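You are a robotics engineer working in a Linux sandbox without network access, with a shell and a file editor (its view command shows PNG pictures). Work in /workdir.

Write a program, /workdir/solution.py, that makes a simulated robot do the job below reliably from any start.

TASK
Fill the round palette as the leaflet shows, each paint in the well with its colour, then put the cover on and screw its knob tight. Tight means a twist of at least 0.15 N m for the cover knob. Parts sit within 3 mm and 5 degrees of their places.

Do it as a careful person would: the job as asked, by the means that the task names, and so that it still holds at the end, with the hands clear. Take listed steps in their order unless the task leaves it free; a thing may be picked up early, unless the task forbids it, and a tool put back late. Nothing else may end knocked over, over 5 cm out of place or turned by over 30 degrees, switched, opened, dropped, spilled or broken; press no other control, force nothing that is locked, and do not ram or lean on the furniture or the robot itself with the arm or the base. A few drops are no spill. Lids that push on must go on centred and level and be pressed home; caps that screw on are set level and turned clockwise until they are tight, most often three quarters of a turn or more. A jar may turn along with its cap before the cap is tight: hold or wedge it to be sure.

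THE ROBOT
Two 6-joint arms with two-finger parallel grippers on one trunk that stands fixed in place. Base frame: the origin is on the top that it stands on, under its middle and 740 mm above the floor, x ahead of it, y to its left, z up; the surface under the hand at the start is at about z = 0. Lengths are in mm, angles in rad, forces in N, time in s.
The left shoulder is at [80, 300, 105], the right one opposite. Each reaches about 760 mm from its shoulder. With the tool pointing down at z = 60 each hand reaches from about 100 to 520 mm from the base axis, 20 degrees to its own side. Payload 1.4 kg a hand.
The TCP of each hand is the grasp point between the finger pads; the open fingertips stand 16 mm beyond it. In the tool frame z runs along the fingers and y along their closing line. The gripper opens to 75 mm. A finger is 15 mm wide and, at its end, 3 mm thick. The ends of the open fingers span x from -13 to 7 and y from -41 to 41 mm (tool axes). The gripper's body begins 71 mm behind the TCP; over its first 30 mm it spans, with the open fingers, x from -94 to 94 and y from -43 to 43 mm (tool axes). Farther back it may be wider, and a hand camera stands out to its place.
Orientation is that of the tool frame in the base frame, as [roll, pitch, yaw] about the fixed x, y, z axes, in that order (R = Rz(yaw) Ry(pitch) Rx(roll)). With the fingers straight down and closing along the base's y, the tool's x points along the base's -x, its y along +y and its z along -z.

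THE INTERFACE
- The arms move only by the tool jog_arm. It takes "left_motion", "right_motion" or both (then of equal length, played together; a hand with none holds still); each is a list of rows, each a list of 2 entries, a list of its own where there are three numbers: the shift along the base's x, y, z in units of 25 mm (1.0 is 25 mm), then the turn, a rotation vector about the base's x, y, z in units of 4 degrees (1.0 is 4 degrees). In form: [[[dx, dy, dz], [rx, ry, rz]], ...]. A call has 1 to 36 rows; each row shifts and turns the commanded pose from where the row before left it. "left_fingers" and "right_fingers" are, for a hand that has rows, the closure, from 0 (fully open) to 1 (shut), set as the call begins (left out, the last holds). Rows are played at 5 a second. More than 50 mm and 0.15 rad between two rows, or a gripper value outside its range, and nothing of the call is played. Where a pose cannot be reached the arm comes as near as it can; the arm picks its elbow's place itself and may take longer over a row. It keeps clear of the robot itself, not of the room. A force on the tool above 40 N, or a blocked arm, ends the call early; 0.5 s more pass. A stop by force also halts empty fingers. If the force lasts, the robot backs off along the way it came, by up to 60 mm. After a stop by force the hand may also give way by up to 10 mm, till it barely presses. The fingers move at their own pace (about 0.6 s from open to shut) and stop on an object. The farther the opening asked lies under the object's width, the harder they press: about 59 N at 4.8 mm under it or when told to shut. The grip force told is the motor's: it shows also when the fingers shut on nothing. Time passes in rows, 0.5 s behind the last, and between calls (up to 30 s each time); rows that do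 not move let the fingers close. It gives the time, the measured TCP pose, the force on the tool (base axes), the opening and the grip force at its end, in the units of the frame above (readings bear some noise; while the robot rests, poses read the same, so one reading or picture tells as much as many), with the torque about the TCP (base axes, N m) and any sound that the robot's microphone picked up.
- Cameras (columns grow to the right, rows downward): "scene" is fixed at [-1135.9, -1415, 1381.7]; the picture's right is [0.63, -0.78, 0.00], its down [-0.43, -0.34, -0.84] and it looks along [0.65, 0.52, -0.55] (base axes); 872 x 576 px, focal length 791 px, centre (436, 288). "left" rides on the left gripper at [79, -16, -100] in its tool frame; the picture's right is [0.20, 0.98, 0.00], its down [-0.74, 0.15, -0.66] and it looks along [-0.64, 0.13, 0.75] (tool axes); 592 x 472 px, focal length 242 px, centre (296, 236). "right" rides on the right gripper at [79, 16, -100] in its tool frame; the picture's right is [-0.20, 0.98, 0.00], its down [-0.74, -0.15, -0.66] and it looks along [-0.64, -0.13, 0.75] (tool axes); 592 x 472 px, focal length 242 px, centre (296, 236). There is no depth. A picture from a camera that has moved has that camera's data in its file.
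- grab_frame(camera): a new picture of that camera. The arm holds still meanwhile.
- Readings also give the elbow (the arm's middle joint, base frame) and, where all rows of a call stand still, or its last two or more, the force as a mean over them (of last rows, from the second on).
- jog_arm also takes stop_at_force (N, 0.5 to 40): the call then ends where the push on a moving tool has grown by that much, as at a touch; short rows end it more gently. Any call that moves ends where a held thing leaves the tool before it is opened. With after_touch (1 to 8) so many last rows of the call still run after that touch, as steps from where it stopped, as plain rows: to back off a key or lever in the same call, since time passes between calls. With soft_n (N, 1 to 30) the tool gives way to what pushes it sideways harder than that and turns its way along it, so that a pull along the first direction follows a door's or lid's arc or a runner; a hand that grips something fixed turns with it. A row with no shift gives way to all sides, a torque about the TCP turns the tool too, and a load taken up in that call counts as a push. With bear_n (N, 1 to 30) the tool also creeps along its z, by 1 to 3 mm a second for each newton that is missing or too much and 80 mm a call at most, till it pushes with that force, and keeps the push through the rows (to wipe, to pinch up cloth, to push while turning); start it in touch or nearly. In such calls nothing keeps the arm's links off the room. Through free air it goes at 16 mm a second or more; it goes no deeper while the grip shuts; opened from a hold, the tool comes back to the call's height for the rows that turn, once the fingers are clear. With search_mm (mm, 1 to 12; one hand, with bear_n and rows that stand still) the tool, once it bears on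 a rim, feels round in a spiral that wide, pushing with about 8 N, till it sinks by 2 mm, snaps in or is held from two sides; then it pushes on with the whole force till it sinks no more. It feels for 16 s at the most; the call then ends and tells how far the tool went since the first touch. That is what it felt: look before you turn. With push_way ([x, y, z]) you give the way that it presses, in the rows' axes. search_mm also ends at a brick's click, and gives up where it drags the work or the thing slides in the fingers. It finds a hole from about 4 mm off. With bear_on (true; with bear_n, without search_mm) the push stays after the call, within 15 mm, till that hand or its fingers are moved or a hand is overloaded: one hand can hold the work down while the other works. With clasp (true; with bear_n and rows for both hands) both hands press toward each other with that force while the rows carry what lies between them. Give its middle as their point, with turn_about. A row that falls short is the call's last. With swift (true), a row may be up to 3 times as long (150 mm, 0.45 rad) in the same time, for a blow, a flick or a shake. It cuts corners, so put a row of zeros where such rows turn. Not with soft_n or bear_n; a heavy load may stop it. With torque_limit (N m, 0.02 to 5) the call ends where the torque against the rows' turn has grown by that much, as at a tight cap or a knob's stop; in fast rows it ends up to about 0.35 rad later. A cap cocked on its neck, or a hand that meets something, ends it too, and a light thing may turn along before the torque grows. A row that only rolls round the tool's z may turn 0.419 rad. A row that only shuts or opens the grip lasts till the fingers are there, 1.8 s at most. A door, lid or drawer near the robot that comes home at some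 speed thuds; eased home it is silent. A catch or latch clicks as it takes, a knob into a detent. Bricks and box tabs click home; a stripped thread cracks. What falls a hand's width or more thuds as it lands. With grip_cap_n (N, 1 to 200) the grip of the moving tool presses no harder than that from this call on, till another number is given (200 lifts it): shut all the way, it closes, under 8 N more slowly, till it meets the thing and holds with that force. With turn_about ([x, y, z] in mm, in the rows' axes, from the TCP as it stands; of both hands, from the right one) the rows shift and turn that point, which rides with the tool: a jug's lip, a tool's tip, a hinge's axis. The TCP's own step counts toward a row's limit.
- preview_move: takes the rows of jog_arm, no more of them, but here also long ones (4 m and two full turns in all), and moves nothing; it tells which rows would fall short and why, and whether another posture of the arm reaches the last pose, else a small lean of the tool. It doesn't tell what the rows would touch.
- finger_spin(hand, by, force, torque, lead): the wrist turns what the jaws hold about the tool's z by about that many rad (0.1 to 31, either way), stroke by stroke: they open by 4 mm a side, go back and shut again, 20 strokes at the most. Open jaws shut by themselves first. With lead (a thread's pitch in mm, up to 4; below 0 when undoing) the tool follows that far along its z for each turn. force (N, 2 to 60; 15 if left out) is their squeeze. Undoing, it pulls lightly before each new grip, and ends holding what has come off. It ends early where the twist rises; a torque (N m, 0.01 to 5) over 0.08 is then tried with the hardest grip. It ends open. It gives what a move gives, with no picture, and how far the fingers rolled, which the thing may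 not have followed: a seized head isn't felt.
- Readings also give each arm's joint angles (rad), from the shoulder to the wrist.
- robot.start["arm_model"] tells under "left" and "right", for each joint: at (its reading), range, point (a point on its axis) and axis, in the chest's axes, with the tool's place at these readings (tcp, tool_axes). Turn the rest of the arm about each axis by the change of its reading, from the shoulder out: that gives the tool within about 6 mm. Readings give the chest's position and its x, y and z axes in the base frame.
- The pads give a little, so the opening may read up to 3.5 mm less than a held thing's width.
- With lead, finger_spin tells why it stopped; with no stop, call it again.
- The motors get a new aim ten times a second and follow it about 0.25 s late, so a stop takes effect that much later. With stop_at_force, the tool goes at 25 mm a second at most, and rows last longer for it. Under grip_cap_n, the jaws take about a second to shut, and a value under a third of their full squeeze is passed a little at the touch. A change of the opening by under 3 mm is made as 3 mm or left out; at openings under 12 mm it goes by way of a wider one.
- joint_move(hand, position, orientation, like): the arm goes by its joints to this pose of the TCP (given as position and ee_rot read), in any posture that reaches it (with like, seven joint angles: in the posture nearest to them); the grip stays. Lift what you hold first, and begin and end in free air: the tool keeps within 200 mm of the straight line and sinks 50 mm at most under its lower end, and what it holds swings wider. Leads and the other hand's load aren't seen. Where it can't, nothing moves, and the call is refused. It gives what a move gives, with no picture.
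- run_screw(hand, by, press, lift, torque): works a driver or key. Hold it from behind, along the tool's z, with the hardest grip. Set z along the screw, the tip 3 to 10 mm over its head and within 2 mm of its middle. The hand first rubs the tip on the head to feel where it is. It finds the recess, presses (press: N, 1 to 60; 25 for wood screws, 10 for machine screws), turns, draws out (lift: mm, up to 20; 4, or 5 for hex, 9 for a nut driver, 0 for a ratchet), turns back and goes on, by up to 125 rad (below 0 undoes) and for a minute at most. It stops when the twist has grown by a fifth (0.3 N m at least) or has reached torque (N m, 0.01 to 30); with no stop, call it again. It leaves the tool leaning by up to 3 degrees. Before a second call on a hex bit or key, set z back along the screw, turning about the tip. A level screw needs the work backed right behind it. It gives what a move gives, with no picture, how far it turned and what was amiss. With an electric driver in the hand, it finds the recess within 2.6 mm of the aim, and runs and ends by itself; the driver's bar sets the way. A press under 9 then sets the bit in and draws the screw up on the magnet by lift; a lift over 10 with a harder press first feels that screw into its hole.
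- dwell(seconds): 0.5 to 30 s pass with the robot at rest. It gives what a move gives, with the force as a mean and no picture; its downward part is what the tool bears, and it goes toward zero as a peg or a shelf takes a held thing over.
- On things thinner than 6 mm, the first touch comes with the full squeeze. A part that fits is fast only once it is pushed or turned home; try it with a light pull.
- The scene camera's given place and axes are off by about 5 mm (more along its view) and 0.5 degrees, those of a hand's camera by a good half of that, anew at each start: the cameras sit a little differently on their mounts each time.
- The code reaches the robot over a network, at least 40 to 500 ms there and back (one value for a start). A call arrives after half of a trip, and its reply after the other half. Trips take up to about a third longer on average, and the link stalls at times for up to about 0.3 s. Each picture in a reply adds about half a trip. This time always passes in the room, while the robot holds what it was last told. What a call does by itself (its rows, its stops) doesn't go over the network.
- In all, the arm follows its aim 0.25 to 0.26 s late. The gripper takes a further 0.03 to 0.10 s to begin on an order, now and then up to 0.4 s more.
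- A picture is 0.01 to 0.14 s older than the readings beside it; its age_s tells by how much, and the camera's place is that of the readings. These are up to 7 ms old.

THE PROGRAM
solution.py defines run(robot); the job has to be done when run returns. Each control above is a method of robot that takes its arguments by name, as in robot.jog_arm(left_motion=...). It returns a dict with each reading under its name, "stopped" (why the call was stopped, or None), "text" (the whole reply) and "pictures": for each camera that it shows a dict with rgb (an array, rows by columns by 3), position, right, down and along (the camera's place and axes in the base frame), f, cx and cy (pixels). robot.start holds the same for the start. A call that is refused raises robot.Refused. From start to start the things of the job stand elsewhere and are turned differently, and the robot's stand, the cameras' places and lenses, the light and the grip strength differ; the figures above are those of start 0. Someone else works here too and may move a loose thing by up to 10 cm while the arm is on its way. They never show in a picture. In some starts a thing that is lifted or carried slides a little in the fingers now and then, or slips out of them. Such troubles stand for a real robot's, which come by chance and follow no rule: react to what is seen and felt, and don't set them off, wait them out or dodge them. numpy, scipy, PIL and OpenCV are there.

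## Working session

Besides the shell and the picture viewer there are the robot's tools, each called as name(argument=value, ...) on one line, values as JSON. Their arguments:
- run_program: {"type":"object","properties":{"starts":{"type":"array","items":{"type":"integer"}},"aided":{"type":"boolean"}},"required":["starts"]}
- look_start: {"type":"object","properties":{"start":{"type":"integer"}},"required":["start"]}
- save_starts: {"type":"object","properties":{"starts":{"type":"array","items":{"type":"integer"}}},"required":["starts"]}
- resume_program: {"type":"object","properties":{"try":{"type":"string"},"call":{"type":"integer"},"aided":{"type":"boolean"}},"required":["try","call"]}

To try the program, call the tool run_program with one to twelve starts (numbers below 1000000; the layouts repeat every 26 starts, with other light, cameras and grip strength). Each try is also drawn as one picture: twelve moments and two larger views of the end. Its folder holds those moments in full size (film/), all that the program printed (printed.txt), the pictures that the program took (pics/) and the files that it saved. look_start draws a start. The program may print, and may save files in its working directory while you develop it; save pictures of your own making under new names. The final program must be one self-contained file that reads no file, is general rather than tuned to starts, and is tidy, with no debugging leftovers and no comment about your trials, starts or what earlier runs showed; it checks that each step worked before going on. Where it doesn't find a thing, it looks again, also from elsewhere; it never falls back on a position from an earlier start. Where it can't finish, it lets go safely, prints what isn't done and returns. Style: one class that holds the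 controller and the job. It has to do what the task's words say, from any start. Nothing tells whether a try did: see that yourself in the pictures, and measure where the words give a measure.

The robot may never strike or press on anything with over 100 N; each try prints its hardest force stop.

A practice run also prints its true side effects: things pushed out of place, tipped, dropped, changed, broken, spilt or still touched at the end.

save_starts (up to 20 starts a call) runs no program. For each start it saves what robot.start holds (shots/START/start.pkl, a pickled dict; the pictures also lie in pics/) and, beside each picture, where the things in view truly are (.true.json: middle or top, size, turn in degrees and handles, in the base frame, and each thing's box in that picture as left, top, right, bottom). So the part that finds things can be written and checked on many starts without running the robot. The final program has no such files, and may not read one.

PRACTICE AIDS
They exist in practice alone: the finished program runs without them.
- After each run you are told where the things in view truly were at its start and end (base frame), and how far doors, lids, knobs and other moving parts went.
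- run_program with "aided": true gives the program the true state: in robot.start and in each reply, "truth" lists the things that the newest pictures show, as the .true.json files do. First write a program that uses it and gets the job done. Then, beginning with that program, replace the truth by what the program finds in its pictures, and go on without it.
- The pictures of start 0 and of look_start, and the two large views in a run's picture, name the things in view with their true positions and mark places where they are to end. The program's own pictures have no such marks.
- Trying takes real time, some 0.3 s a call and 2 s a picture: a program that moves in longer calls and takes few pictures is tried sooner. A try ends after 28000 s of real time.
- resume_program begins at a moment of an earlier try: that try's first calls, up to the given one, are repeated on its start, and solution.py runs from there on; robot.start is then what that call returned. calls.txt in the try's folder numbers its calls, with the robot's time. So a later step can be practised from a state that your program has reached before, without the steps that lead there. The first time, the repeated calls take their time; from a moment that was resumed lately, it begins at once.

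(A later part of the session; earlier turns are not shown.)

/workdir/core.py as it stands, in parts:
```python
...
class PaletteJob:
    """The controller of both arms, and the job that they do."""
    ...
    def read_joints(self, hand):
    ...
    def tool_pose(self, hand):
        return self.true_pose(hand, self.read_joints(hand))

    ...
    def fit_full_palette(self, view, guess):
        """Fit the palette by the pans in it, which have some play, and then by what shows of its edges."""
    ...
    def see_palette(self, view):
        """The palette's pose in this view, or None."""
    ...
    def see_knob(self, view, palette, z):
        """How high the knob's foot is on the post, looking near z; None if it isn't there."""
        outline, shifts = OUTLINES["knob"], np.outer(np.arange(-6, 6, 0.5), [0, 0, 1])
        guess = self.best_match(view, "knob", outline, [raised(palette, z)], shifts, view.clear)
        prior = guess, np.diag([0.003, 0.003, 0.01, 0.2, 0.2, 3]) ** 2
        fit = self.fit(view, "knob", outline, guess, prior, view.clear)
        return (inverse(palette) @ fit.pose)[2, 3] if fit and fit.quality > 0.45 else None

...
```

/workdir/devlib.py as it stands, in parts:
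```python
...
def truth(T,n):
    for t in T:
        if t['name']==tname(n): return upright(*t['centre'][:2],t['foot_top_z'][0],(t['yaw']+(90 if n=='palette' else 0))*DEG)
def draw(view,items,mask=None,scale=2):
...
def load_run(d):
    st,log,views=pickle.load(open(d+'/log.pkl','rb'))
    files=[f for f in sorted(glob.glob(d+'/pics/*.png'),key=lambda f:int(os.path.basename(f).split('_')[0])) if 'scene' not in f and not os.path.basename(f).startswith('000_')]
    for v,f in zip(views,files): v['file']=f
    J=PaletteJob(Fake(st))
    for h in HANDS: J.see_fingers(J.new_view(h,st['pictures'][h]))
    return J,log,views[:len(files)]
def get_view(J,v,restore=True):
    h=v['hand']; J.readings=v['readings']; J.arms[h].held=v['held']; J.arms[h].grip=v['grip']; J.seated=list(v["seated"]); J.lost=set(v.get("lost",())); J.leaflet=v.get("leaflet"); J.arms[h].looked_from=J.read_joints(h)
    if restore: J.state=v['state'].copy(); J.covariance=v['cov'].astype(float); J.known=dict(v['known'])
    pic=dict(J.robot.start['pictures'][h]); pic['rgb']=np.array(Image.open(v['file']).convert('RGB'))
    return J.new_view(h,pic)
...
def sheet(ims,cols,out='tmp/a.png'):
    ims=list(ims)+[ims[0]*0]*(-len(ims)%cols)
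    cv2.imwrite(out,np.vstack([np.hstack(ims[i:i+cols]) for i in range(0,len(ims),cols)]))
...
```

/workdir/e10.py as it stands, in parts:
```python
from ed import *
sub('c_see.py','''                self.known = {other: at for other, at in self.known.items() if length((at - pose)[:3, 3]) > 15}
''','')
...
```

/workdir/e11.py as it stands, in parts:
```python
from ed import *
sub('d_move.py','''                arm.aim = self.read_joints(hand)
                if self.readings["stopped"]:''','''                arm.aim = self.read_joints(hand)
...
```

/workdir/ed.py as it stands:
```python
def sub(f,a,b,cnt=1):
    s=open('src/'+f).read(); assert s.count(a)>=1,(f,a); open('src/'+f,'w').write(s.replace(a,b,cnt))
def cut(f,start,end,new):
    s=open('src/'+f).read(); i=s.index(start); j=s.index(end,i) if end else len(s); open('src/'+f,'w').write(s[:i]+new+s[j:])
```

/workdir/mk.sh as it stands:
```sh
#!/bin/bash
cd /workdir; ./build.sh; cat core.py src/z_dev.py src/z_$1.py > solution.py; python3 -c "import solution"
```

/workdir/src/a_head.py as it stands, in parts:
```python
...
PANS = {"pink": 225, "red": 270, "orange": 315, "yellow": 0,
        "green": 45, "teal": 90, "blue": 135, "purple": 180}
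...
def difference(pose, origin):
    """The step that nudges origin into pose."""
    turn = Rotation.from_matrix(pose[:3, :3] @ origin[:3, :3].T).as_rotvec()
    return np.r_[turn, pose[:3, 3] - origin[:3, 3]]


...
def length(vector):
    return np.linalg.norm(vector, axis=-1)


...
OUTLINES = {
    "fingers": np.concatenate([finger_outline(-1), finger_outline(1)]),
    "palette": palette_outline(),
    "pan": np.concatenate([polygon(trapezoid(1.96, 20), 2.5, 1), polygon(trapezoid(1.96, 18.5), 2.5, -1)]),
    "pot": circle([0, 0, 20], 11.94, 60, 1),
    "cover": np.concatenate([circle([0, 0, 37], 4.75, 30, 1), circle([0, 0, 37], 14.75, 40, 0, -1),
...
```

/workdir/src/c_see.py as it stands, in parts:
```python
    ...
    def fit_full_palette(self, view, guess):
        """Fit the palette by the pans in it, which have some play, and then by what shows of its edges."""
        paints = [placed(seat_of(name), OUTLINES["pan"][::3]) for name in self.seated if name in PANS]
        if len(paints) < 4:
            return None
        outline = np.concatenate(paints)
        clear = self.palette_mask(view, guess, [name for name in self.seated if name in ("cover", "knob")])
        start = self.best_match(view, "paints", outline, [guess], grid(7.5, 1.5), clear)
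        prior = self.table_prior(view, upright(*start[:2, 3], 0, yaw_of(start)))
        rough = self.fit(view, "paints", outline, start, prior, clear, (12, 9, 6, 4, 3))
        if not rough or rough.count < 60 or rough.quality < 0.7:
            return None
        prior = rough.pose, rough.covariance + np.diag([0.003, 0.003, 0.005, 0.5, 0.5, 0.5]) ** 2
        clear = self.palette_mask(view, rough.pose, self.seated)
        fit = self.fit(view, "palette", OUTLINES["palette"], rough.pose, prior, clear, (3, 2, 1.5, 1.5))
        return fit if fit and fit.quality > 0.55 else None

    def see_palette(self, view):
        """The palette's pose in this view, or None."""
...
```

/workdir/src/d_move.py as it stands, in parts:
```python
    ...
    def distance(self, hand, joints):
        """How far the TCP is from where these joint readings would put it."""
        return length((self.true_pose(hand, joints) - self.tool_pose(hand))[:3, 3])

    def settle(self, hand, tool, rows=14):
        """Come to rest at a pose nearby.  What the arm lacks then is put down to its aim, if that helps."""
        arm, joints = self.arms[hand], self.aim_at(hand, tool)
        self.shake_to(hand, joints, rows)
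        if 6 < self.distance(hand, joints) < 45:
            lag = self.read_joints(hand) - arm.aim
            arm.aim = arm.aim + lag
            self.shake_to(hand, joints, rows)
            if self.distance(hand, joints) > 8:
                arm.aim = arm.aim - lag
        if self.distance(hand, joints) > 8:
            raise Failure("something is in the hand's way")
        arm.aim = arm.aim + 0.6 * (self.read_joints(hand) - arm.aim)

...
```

View /workdir/tmp/b.png

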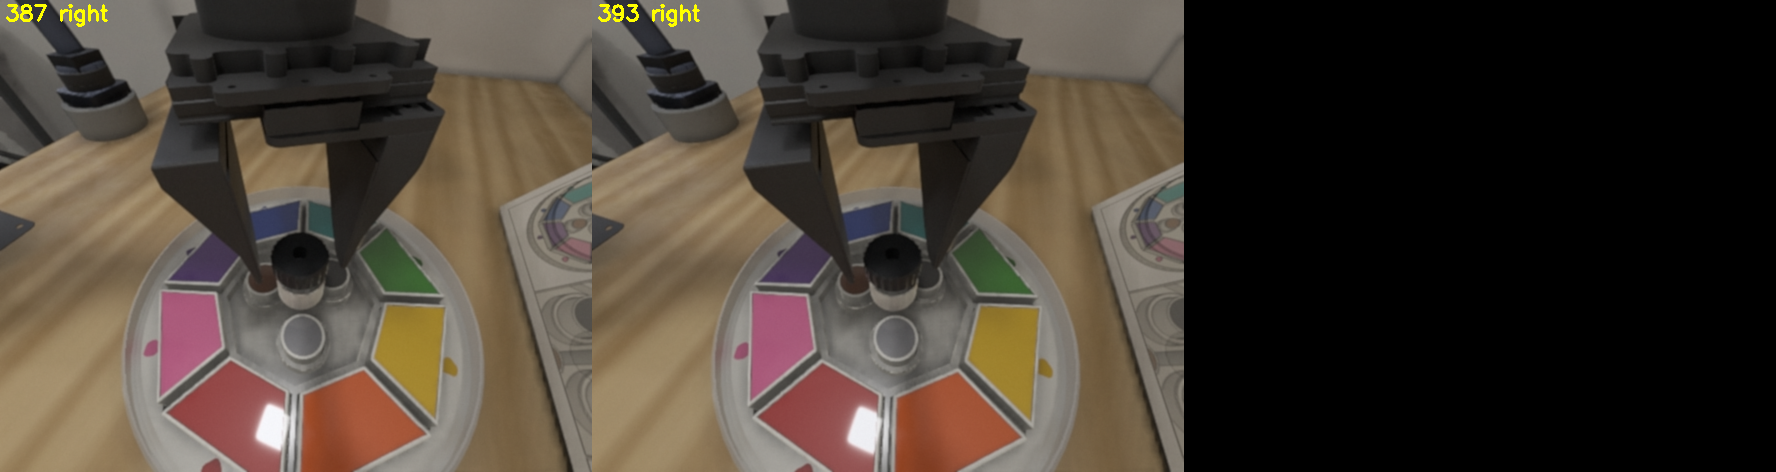

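View /workdir/tmp/a.png

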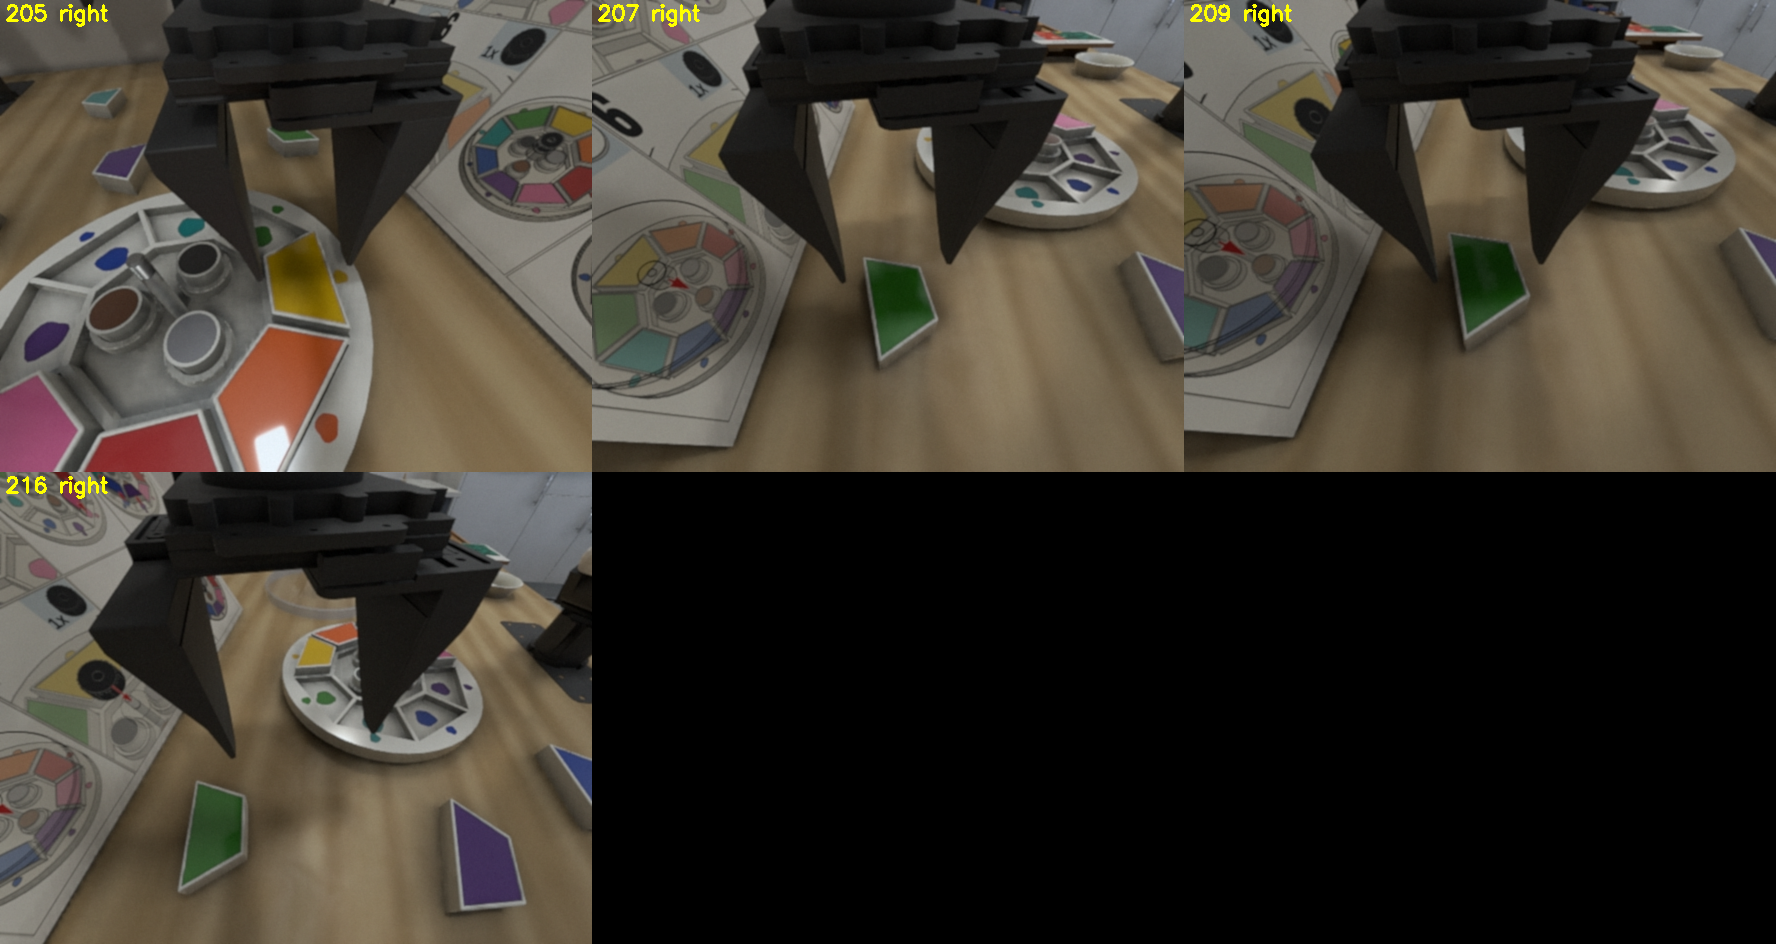

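```bash
cd /workdir && cat > dev77.py <<'E'
import sys
from devlib import *
class P(PaletteJob):
    def fit(s,view,name,*a,**k):
        f=PaletteJob.fit(s,view,name,*a,**k); s.fits.append((name,f and round(f.quality,2),f and int(f.count))); return f
for run in sys.argv[1:]:
    J,log,views=load_run('runs/'+run); J.__class__=P; J.fits=[]
    rows=[]
    for v in views:
        if 'cover' in v['seated'] and v['hand']=='right':
            view=get_view(J,v); J.fits=[]
            p=J.see_palette(view)
            if p is not None and 'knob' in v['seated']: J.see_knob(view,p,62)
            rows.append((v['n'],p is not None,J.fits))
    print(run,' | '.join(f"{n}{'' if ok else ' FAIL'} "+','.join(f"{a[:3]}{b}" for a,b,c in f) for n,ok,f in rows))
E
python3 dev77.py 042_start76 042_start64 042_start68 042_start70 042_start73 042_start74 042_start75 042_start77 042_start78 042_start79 042_start80 042_start81
```

```text
042_start76 338 pai1.0,pal0.75 | 340 pai1.0,pal0.86 | 342 FAIL pai1.0,pal1.0 | 344 FAIL pai1.0,pal0.97 | 347 pai1.0,pal0.81 | 349 pai0.98,pal0.69 | 351 pai0.99,pal0.71 | 354 pai0.97,pal0.72 | 357 pai0.98,pal0.7 | 363 pai0.93,pal0.55,pai0.93,pal0.56,kno0.74 | 369 pai0.92,pal0.61,kno0.66 | 375 pai0.94,pal0.56,kno0.72 | 381 pai0.94,pal0.59,kno0.71 | 387 pai0.94,pal0.55,kno0.62 | 393 pai0.94,pal0.52,pai0.94,pal0.52,pal0.56,pal0.53,kno0.62 | 398 FAIL pai0.93,pal0.53,pai0.92,pal0.52,pal0.52,pal0.54 | 400 FAIL pai0.92,pal0.53,pai0.92,pal0.53,pal0.55,pal0.54 | 404 pai0.93,pal0.56,kno0.74 | 410 pai0.94,pal0.62,kno0.72 | 416 pai0.93,pal0.54,pai0.93,pal0.53,pal0.56,pal0.52,kno0.71 | 422 pai0.94,pal0.58,kno0.71 | 429 pai0.94,pal0.58,kno0.76 | 439 pai0.93,pal0.59,kno0.76
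042_start64 332 pai1.0,pal0.87 | 334 FAIL pai1.0,pal0.89 | 336 FAIL pai1.0,pal0.86 | 339 FAIL pai1.0,pal0.84 | 341 pai0.89,pal0.77 | 343 pai0.94,pal0.77 | 346 pai0.9,pal0.8 | 349 pai0.9,pal0.77 | 355 pai0.95,pal0.77,kno0.78 | 361 pai0.95,pal0.8,kno0.78 | 367 pai0.95,pal0.78,kno0.74 | 373 pai0.95,pal0.75,kno0.74 | 379 pai0.95,pal0.76,kno0.74 | 385 pai0.95,pal0.82,kno0.69 | 391 pai0.96,pal0.76,kno0.67 | 397 pai0.97,pal0.72,kno0.72 | 403 pai0.97,pal0.82,kno0.77 | 410 pai0.97,pal0.82,kno0.78 | 419 pai0.97,pal0.75,kno0.87
042_start68 408 pai1.0,pal0.69 | 410 FAIL pai0.95,pal0.68 | 412 FAIL pai0.95,pal0.76 | 414 FAIL pai1.0,pal0.73 | 416 FAIL pai1.0,pal0.67 | 419 FAIL pai0.96,pal0.67 | 421 pai0.96,pal0.78 | 423 pai0.96,pal0.73 | 426 pai0.96,pal0.78 | 429 pai0.96,pal0.77 | 431 pai0.96,pal0.8 | 434 pai0.96,pal0.73 | 440 pai0.94,pal0.65,kno0.68 | 446 pai0.94,pal0.68,kno0.74 | 452 pai0.92,pal0.71,kno0.72 | 458 pai0.92,pal0.68,kno0.69 | 464 pai0.94,pal0.66,kno0.72 | 470 pai0.94,pal0.74,kno0.71 | 476 pai0.93,pal0.7,kno0.75 | 482 pai0.93,pal0.68,kno0.78 | 488 pai0.94,pal0.73,kno0.79 | 495 pai0.94,pal0.68,kno0.88 | 504 pai0.93,pal0.69,kno0.77
042_start70 375 pai0.93,pai0.93,pal0.84,pal0.74 | 377 FAIL pai0.96,pal0.83 | 379 FAIL paiNone,pal0.87 | 382 FAIL pai1.0,pal0.78 | 384 pai0.97,pal0.83 | 386 pai0.99,pal0.87 | 389 pai0.97,pal0.88 | 392 pai0.96,pal0.85 | 394 pai0.96,pal0.9 | 397 pai0.98,pal0.8 | 403 pai0.91,pal0.84,kno0.75 | 409 pai0.9,pal0.82,kno0.76 | 415 pai0.89,pal0.86,kno0.76 | 421 pai0.9,pal0.82,kno0.71 | 427 pai0.89,pal0.83,kno0.73 | 433 pai0.9,pal0.82,kno0.72 | 439 pai0.91,pal0.8,kno0.64 | 445 pai0.9,pal0.85,kno0.72 | 451 pai0.89,pal0.83,kno0.71 | 458 pai0.9,pal0.82,kno0.8 | 467 pai0.88,pal0.85,kno0.88
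042_start73 367 pai1.0,pai1.0,pal0.8,pal0.73 | 369 FAIL paiNone,pal0.83 | 371 FAIL paiNone,pal0.85 | 373 FAIL paiNone,pal0.88 | 375 FAIL paiNone,pal0.91 | 378 FAIL pai1.0,pal0.86 | 380 pai0.99,pal0.76 | 382 pai0.99,pal0.82 | 385 pai1.0,pal0.82 | 388 pai0.99,pal0.83 | 394 pai0.97,pal0.84,kno0.73 | 400 pai0.98,pal0.8,kno0.72 | 406 pai0.98,pal0.79,kno0.75 | 412 pai0.99,pal0.83,kno0.76 | 418 pai0.99,pal0.79,kno0.7 | 424 pai0.98,pal0.79,kno0.69 | 430 pai0.99,pal0.77,kno0.78 | 436 pai0.99,pal0.8,kno0.78 | 442 pai0.99,pal0.77,kno0.77 | 449 pai0.98,pal0.8,kno0.9 | 458 pai0.97,pal0.81,kno0.88
042_start74 338 pai1.0,pai1.0,pal0.82,pal0.82 | 340 FAIL pai1.0,pal0.86 | 342 FAIL pai1.0,pal0.81 | 344 FAIL pai1.0,pal0.79 | 347 FAIL pai1.0,pal0.86 | 349 pai0.99,pal0.84 | 351 pai0.99,pal0.84 | 354 pai0.99,pal0.89 | 357 pai0.99,pal0.83 | 363 pai0.99,pal0.83,kno0.79 | 369 pai0.98,pal0.81,kno0.72 | 375 pai0.98,pal0.83,kno0.69 | 381 pai0.99,pal0.85,kno0.78 | 387 pai0.96,pal0.83,kno0.72 | 393 pai0.97,pal0.84,kno0.79 | 399 pai0.98,pal0.8,kno0.74 | 405 pai0.98,pal0.83,kno0.74 | 411 pai0.99,pal0.82,kno0.76 | 418 pai0.99,pal0.85,kno0.72 | 427 pai0.97,pal0.83,kno0.87
042_start75 381 FAIL pai0.9,pal0.8 | 383 FAIL pai0.94,pal0.75 | 385 FAIL pai0.93,pal0.78 | 387 FAIL pai1.0,pal0.81 | 389 FAIL pai1.0,pal0.79 | 392 FAIL pai0.87,pal0.7 | 394 pai0.92,pal0.74 | 396 pai0.9,pal0.72 | 399 pai0.92,pal0.74 | 402 pai0.91,pal0.71 | 408 pai0.95,pal0.57,kno0.72 | 414 pai0.95,pal0.51,pai0.95,pal0.53,pal0.5,pal0.59,kno0.76 | 420 pai0.95,pal0.59,kno0.75 | 426 pai0.95,pal0.57,kno0.68 | 432 pai0.93,pal0.62,kno0.67 | 438 pai0.94,pal0.61,kno0.69 | 444 pai0.95,pal0.54,pai0.95,pal0.55,kno0.69 | 450 pai0.95,pal0.64,kno0.62 | 457 pai0.95,pal0.54,pai0.95,pal0.57,kno0.65 | 464 pai0.95,pal0.57,kno0.76 | 473 pai0.95,pal0.54,pai0.95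,pal0.55,kno0.71
042_start77 353 FAIL pai1.0,pal0.79 | 355 FAIL paiNone,pal0.89 | 357 FAIL paiNone,pal1.0 | 360 FAIL paiNone,pal0.92 | 362 pai0.99,pal0.72 | 364 pai1.0,pal0.78 | 367 pai0.99,pal0.8 | 370 pai1.0,pal0.79 | 372 pai1.0,pal0.81 | 375 pai1.0,pal0.82 | 381 pai0.97,pal0.76,kno0.76 | 387 pai0.97,pal0.79,kno0.78 | 393 pai0.96,pal0.76,kno0.74 | 399 pai0.96,pal0.76,kno0.68 | 405 pai0.98,pal0.79,kno0.78 | 411 pai0.97,pal0.82,kno0.66 | 417 pai0.97,pal0.83,kno0.66 | 423 pai0.96,pal0.83,kno0.71 | 429 pai0.98,pal0.74,kno0.71 | 436 pai0.97,pal0.74,kno0.69 | 446 pai0.97,pal0.77,kno0.87
042_start78 409 FAIL pai1.0,pal0.85 | 411 FAIL paiNone,pal1.0 | 413 FAIL paiNone,palNone | 415 FAIL paiNone,palNone | 418 FAIL paiNone,pal1.0 | 420 pai0.89,pal0.85 | 422 pai0.91,pal0.82 | 425 pai0.91,pal0.85 | 428 pai0.87,pal0.82 | 434 pai0.93,pal0.66,kno0.73 | 440 pai0.93,pal0.76,kno0.68 | 446 pai0.92,pal0.75,kno0.76 | 452 pai0.92,pal0.72,kno0.72 | 458 pai0.93,pal0.73,kno0.69 | 464 pai0.93,pal0.74,kno0.6 | 470 pai0.94,pal0.76,kno0.74 | 476 pai0.93,pal0.71,kno0.69 | 482 pai0.91,pal0.74,kno0.84 | 489 pai0.92,pal0.72,kno0.74 | 498 pai0.92,pal0.73,kno0.78
042_start79 385 FAIL pai1.0,pal0.89 | 387 FAIL paiNone,pal0.89 | 389 FAIL paiNone,pal0.94 | 392 FAIL pai1.0,pal0.86 | 394 pai0.95,pal0.83 | 396 pai0.97,pal0.83 | 399 pai0.93,pal0.86 | 402 pai0.94,pal0.82 | 404 pai0.95,pal0.86 | 407 pai0.96,pal0.78 | 413 pai0.9,pal0.91,kno0.76 | 419 pai0.91,pal0.86,kno0.75 | 425 pai0.92,pal0.87,kno0.72 | 431 pai0.91,pal0.88,kno0.74 | 437 pai0.91,pal0.88,kno0.74 | 443 pai0.91,pal0.9,kno0.71 | 449 pai0.92,pal0.89,kno0.72 | 455 pai0.92,pal0.88,kno0.68 | 461 pai0.91,pal0.85,kno0.63 | 468 pai0.91,pal0.86,kno0.69 | 478 pai0.91,pal0.88,kno0.72 | 486 pai0.9,pal0.86,kno0.74
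042_start80 353 pai0.93,pal0.73 | 355 FAIL pai1.0,pai1.0,pal0.76,pal0.73 | 357 FAIL pai1.0,pal0.82 | 360 FAIL pai1.0,pai1.0,pal0.78,pal0.76 | 362 pai0.93,pal0.8 | 364 pai0.87,pal0.83 | 367 pai0.9,pal0.83 | 370 pai0.88,pal0.81 | 376 pai0.98,pal0.82,kno0.72 | 382 pai0.98,pal0.79,kno0.72 | 388 pai0.98,pal0.81,kno0.69 | 394 pai0.99,pal0.83,kno0.72 | 400 pai0.98,pal0.78,kno0.74 | 406 pai0.99,pal0.81,kno0.65 | 412 pai0.98,pal0.8,kno0.76 | 418 pai0.98,pal0.82,kno0.79 | 424 pai0.99,pal0.8,kno0.71 | 431 pai0.99,pal0.82,kno0.66 | 441 pai0.98,pal0.84,kno0.88 | 450 pai0.99,pal0.75,kno0.85 | 459 pai0.98,pal0.81,kno0.84
042_start81 414 FAIL paiNone,pal1.0 | 416 FAIL paiNone,palNone | 418 FAIL paiNone,palNone | 420 FAIL paiNone,palNone | 422 FAIL paiNone,palNone | 425 FAIL paiNone,palNone | 427 pai0.98,pal0.78 | 429 pai0.97,pal0.85 | 432 pai0.99,pal0.85 | 435 pai0.98,pal0.84 | 441 pai0.95,pal0.73,kno0.69 | 447 pai0.95,pal0.74,kno0.76 | 453 pai0.96,pal0.71,kno0.71 | 459 pai0.97,pal0.73,kno0.72 | 465 pai0.97,pal0.78,kno0.63 | 471 pai0.97,pal0.74,kno0.66 | 477 pai0.97,pal0.75,kno0.71 | 483 pai0.97,pal0.75,kno0.78 | 489 pai0.97,pal0.74,kno0.88 | 496 pai0.96,pal0.75,kno0.84 | 505 pai0.97,pal0.75,kno0.78
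```

```bash
cd /workdir && cat > dev78.py <<'E'
import sys
from devlib import *
class P(PaletteJob):
    def fit(s,view,name,*a,**k):
        f=PaletteJob.fit(s,view,name,*a,**k); s.fits.append((name,f)); return f
ims=[]
for run in sys.argv[1:]:
    J,log,views=load_run('runs/'+run); J.__class__=P; J.fits=[]
    T=truth(log[-1][3].get('truth') or [t for l in log[::-1] if (t:=l[3].get('truth'))][0],'palette')
    for v in views:
        if 'knob' in v['seated'] and v['hand']=='right':
            view=get_view(J,v); J.fits=[]
            J.fit_full_palette(view,J.known['palette'])
            r,f=J.fits[0][1],J.fits[1][1]
            k=J.known['palette']
            print(run,v['n'],'rough',round(r.quality,2),difference(r.pose,k)*[57,57,57,1,1,1],'fine',round(f.quality,2),f.count,difference(f.pose,k)*[57,57,57,1,1,1])
            if f.quality<0.53 and len(ims)<2: ims.append(draw(view,[(OUTLINES['palette'],f.pose)],scale=2)[300:,200:1000])
sheet(ims,2)
E
python3 dev78.py 042_start76 042_start75
```

```text
042_start76 363 rough 0.94 [-0.31 -0.06 -0.29  1.66 -0.23  0.66] fine 0.54 133 [-0.24 -0.22 -0.29  1.51 -0.3   0.46]
042_start76 369 rough 0.93 [-0.21  0.15 -0.14  0.31  0.23  0.12] fine 0.59 133 [-0.12 -0.14 -0.06  0.12  0.18 -0.02]
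042_start76 375 rough 0.94 [-0.14  0.35 -0.19  0.12 -0.35 -0.21] fine 0.56 131 [-0.01 -0.02 -0.23 -0.2  -0.48 -0.54]
042_start76 381 rough 0.93 [-0.05  0.21 -0.15  0.41  0.18  0.1 ] fine 0.58 129 [-0.07  0.01 -0.11  0.24  0.04 -0.13]
042_start76 387 rough 0.94 [-0.03  0.3   0.15 -0.08  1.54 -0.09] fine 0.55 132 [ 0.03  0.04  0.14 -0.23  1.48 -0.3 ]
042_start76 393 rough 0.93 [-0.17  0.34 -0.04 -0.14 -0.59  0.19] fine 0.52 128 [-0.12  0.1  -0.   -0.35 -0.65 -0.01]
042_start76 400 rough 0.92 [-0.16  0.35  0.01  0.11  0.58 -0.04] fine 0.53 138 [-0.19  0.09  0.06 -0.12  0.43 -0.09]
042_start76 404 rough 0.93 [-0.18  0.35 -0.13 -0.03  0.57  0.01] fine 0.54 130 [-0.04  0.18 -0.06 -0.29  0.49 -0.26]
042_start76 410 rough 0.94 [-0.17  0.23 -0.24  0.44 -0.46  0.26] fine 0.62 132 [ 0.11 -0.03 -0.19  0.18 -0.52  0.24]
042_start76 416 rough 0.93 [-0.1   0.19 -0.21  0.65  0.14  0.17] fine 0.55 130 [-0.06  0.01 -0.17  0.5   0.05  0.06]
042_start76 422 rough 0.93 [-0.19  0.4  -0.08  0.06 -0.28 -0.06] fine 0.58 131 [ 0.09  0.1   0.01 -0.22 -0.36 -0.04]
042_start76 429 rough 0.94 [-0.1   0.28 -0.18  0.38 -0.46  0.25] fine 0.6 131 [ 0.01  0.01 -0.11  0.25 -0.58  0.23]
042_start76 439 rough 0.93 [-0.07  0.2  -0.04  0.44  0.61  0.23] fine 0.57 130 [ 0.2  -0.1   0.02  0.21  0.53  0.24]
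042_start75 408 rough 0.95 [-0.15 -0.02 -0.33  1.08 -0.6   1.09] fine 0.55 129 [-0.2  -0.11 -0.2   0.81 -0.5   0.71]
042_start75 414 rough 0.95 [-0.01  0.02 -0.32  1.12 -0.13  0.57] fine 0.51 134 [ 0.1  -0.27 -0.2   0.69 -0.19  0.15]
042_start75 420 rough 0.95 [-0.01  0.19 -0.64 -0.05 -0.22  0.12] fine 0.59 132 [-0.05  0.07 -0.63 -0.36 -0.14 -0.22]
042_start75 426 rough 0.95 [ 0.01  0.11 -0.56  0.62 -0.46  0.18] fine 0.58 133 [-0.01  0.02 -0.47  0.33 -0.38 -0.05]
042_start75 432 rough 0.93 [-0.04  0.06 -0.42  0.53  0.03  0.33] fine 0.62 132 [-0.1  -0.06 -0.38  0.24  0.17  0.03]
042_start75 438 rough 0.93 [-0.    0.16 -0.28 -0.02  0.6   0.38] fine 0.61 127 [-0.21  0.09 -0.07 -0.31  0.67 -0.09]
042_start75 444 rough 0.95 [ 0.04 -0.01 -0.25  0.58  0.51  0.67] fine 0.55 130 [-0.26  0.05 -0.11  0.39  0.67  0.36]
042_start75 450 rough 0.94 [ 0.1   0.04 -0.31  0.14 -0.07  0.16] fine 0.63 131 [-0.17 -0.03 -0.3  -0.13  0.01 -0.13]
042_start75 457 rough 0.95 [ 0.17  0.18 -0.25 -0.33  0.27  0.07] fine 0.55 129 [-0.1   0.18 -0.26 -0.58  0.48 -0.13]
042_start75 464 rough 0.95 [ 0.22  0.06 -0.28  0.73 -0.52  0.47] fine 0.57 128 [ 0.09  0.03 -0.23  0.47 -0.43  0.32]
042_start75 473 rough 0.94 [ 0.11 -0.05 -0.27  0.34 -0.65  0.36] fine 0.57 128 [ 0.21 -0.11 -0.25 -0.08 -0.6   0.19]
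```

View /workdir/tmp/a.png

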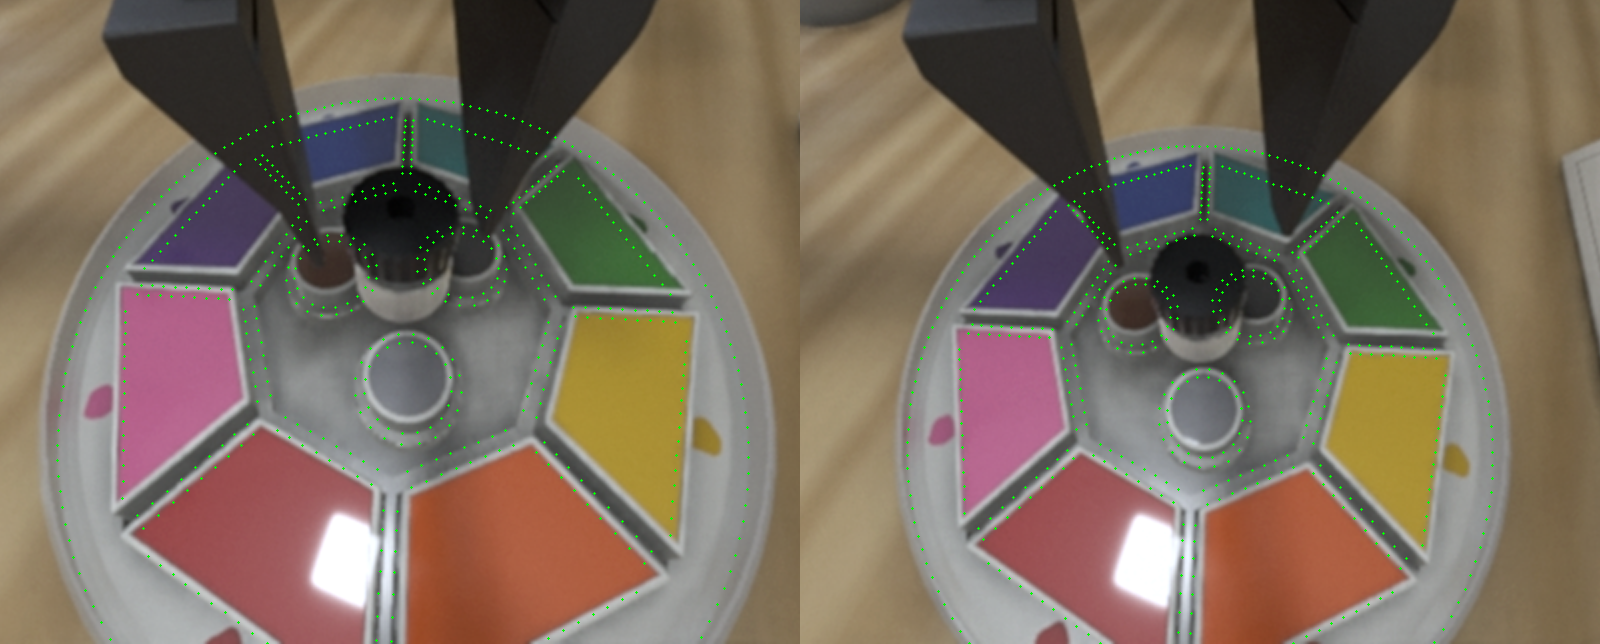

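```bash
cd /workdir && cat > dev79.py <<'E'
import re,glob,collections,numpy as np,sys
D=collections.defaultdict(list)
kind=lambda n:'pot' if n in('black','grey','brown') else n if n in('cover','knob') else 'pan'
for f in sorted(sum((glob.glob(f'runs/{p}_*/notes.txt') for p in sys.argv[1:]),[])):
    r=f.split('/')[1]
    for l in open(f):
        if m:=re.search(r'\[(\d+) .*load (\w+) (True|False).* q (\S+)',l): D['load',kind(m[2])].append((float(m[4]),r,m[1],m[3]))
        elif m:=re.search(r'\[(\d+) .*seated (\w+) (True|False) q (\S+)',l): D['seated',kind(m[2])].append((float(m[4]),r,m[1],m[3]))
        elif m:=re.search(r'\[(\d+) .*knob z (\S+) q (\S+)',l): D['knobz',''].append((float(m[3]),r,m[1],m[2][:4]))
for k,v in sorted(D.items()):
    v.sort(); print(k,len(v),'median',np.median([x[0] for x in v]),' '.join(f"{a}@{b[2:]}:{c}{'' if d=='True' else '/'+d}" for a,b,c,d in v[:7]))
E
python3 dev79.py 036 040 042
```

```text
('knobz', '') 369 median 0.74 0.56@6_start52:428/61.1 0.6@2_start75:450/59.1 0.61@2_start78:464/60.7 0.62@6_start56:422/59.5 0.62@6_start57:509/62.7 0.62@6_start61:397/61.0 0.62@2_start76:387/61.3
('load', 'cover') 103 median 0.82 0.64@6_start56:326 0.64@2_start78:382 0.66@0_start69:380 0.67@2_start77:330 0.7@2_start75:354 0.71@6_start57:441 0.71@2_start76:309
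('load', 'knob') 248 median 0.92 0.56@2_start70:366 0.57@2_start75:373 0.57@2_start75:375 0.63@2_start70:368 0.65@0_start69:431 0.65@0_start70:389 0.67@0_start71:377
('load', 'pan') 1271 median 0.96 0.42@2_start76:192 0.56@6_start56:141 0.59@6_start53:214 0.59@6_start58:302 0.59@0_start65:264 0.59@0_start69:367 0.59@2_start75:242
('load', 'pot') 363 median 0.87 0.59@6_start56:26 0.6@0_start68:65 0.6@0_start68:70 0.61@2_start78:61 0.62@6_start52:38 0.62@2_start68:50 0.63@2_start75:26
('seated', 'cover') 33 median 0.81 0.66@2_start76:318 0.69@6_start52:355 0.69@6_start59:327 0.69@0_start73:387 0.7@2_start64:312 0.74@0_start71:339 0.74@2_start68:385
('seated', 'knob') 2 median 0.815 0.68@2_start76:398 0.95@2_start81:411/False
('seated', 'pan') 272 median 1.0 -1.0@6_start63:152/False -1.0@6_start63:155/False 0.1@0_start86:272/False 0.11@0_start86:270/False 0.94@6_start57:391 0.94@0_start66:311 0.94@2_start75:230
('seated', 'pot') 118 median 1.0 -1.0@6_start60:57/False -1.0@6_start60:63/False 0.23@6_start60:44/False 0.27@6_start60:51/False 0.33@6_start60:55/False 0.35@6_start60:49/False 0.39@6_start60:42/False
```

```bash
cd /workdir && cat > e12.py <<'E'
from ed import *
sub('c_see.py','''        return fit if fit and fit.quality > 0.55 else None

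    def see_palette''','''        return fit if fit and fit.quality > (0.35 if len(paints) == len(PANS) else 0.55) else None

    def see_palette''')
sub('d_move.py','''            lag = self.read_joints(hand) - arm.aim
''','''            lag = (self.read_joints(hand) - arm.aim) * min(self.distance(hand, joints) / 12, 1)
''')
E
python3 e12.py && ./build.sh && cat > dev80.py <<'E'
import sys
from devlib import *
class P(PaletteJob):
    def absorb(s,view,name,fit):
        s.last=fit; return PaletteJob.absorb(s,view,name,fit)
for run in sys.argv[1:]:
    J,log,views=load_run('runs/'+run); J.__class__=P
    rows=[]
    for v in views:
        if v['hand']=='right' and 'palette' in v['known']:
            J.readings=v['readings']; J.state=v['state']
            if length((J.tool_pose('right')-v['known']['palette'])[:2,3])>95: continue
            view=get_view(J,v); J.last=None
            p=J.see_palette(view)
            rows.append((round(J.last.quality,2) if p is not None else -1,v['n'],len(v['seated']),v['held']))
    rows.sort(key=lambda r:r[0])
    print(run,len(rows),[r for r in rows if r[2]<11][:5],[r for r in rows if r[2]>=11][:2],flush=True)
E
python3 dev80.py 042_start76 042_start64 042_start68 042_start70 042_start73 042_start74 > tmp/o1 & python3 dev80.py 042_start75 042_start77 042_start78 042_start79 042_start80 042_start81 > tmp/o2; wait; cat tmp/o1 tmp/o2 | sed 's/np.float64//g'
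```

```text
042_start76 59 [((0.63), 291, 10, 'purple'), ((0.67), 296, 10, 'purple'), ((0.68), 289, 10, 'purple'), ((0.7), 278, 9, None), ((0.7), 293, 10, 'purple')] [((0.52), 393, 13, None), ((0.52), 398, 12, None)]
042_start64 51 [((0.64), 290, 10, None), ((0.74), 284, 10, 'purple'), ((0.75), 286, 10, 'purple'), ((0.79), 172, 6, None), ((0.8), 257, 9, None)] [((0.71), 397, 13, None), ((0.73), 373, 13, None)]
042_start68 63 [((0.72), 354, 10, 'purple'), ((0.72), 359, 10, 'purple'), ((0.75), 294, 8, None), ((0.75), 352, 10, 'purple'), ((0.75), 356, 10, 'purple')] [((0.67), 464, 13, None), ((0.67), 482, 13, None)]
042_start70 54 [((0.75), 334, 10, None), ((0.81), 181, 5, None), ((0.81), 266, 8, None), ((0.82), 198, 6, None), ((0.82), 330, 10, 'purple')] [((0.79), 352, 11, None), ((0.8), 397, 12, 'knob')]
042_start73 54 [((0.71), 318, 10, 'purple'), ((0.72), 287, 9, None), ((0.74), 316, 10, 'purple'), ((0.77), 322, 10, None), ((0.79), 178, 6, None)] [((0.75), 380, 12, 'knob'), ((0.76), 442, 13, None)]
042_start74 52 [((0.76), 294, 10, 'purple'), ((0.78), 203, 7, None), ((0.78), 267, 9, None), ((0.8), 296, 10, 'purple'), ((0.81), 300, 10, None)] [((0.8), 399, 13, None), ((0.82), 369, 13, None)]
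042_start75 57 [((0.7), 338, 10, 'purple'), ((0.73), 341, 10, 'purple'), ((0.74), 345, 10, None), ((0.75), 230, 7, None), ((0.75), 334, 10, 'purple')] [((0.52), 414, 13, None), ((0.55), 457, 13, None)]
042_start77 60 [((0.7), 301, 10, 'purple'), ((0.73), 312, 10, None), ((0.75), 303, 10, 'purple'), ((0.79), 166, 5, None), ((0.79), 183, 6, None)] [((0.72), 362, 12, 'knob'), ((0.73), 429, 13, None)]
042_start78 56 [((0.73), 334, 9, None), ((0.76), 367, 10, None), ((0.77), 205, 6, None), ((0.78), 147, 4, None), ((0.79), 256, 7, None)] [((0.66), 434, 13, None), ((0.71), 476, 13, None)]
042_start79 62 [((0.76), 312, 9, None), ((0.79), 349, 10, None), ((0.8), 116, 3, None), ((0.81), 239, 7, None), ((0.83), 196, 6, None)] [((0.77), 367, 11, None), ((0.8), 362, 11, 'cover')]
042_start80 56 [((0.66), 313, 10, None), ((0.76), 178, 6, None), ((0.76), 213, 7, None), ((0.76), 254, 8, None), ((0.78), 302, 10, 'purple')] [((0.75), 450, 13, None), ((0.78), 400, 13, None)]
042_start81 56 [((0.73), 367, 10, 'purple'), ((0.73), 373, 10, None), ((0.78), 369, 10, 'purple'), ((0.79), 266, 7, None), ((0.79), 338, 9, None)] [((0.7), 453, 13, None), ((0.71), 441, 13, None)]
```

```bash
cd /workdir && cat > e12.py <<'E'
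from ed import *
sub('c_see.py','fit.quality > (0.35 if len(paints) == len(PANS) else 0.55)','fit.quality > 0.75 - 0.05 * len(paints)')
E
python3 e12.py && ./mk.sh full && cat src/z_full.py
```

```text
def run(robot):
    J = Dev(Spy(robot))
    try:
        J.run()
    finally:
        J.dump()
```

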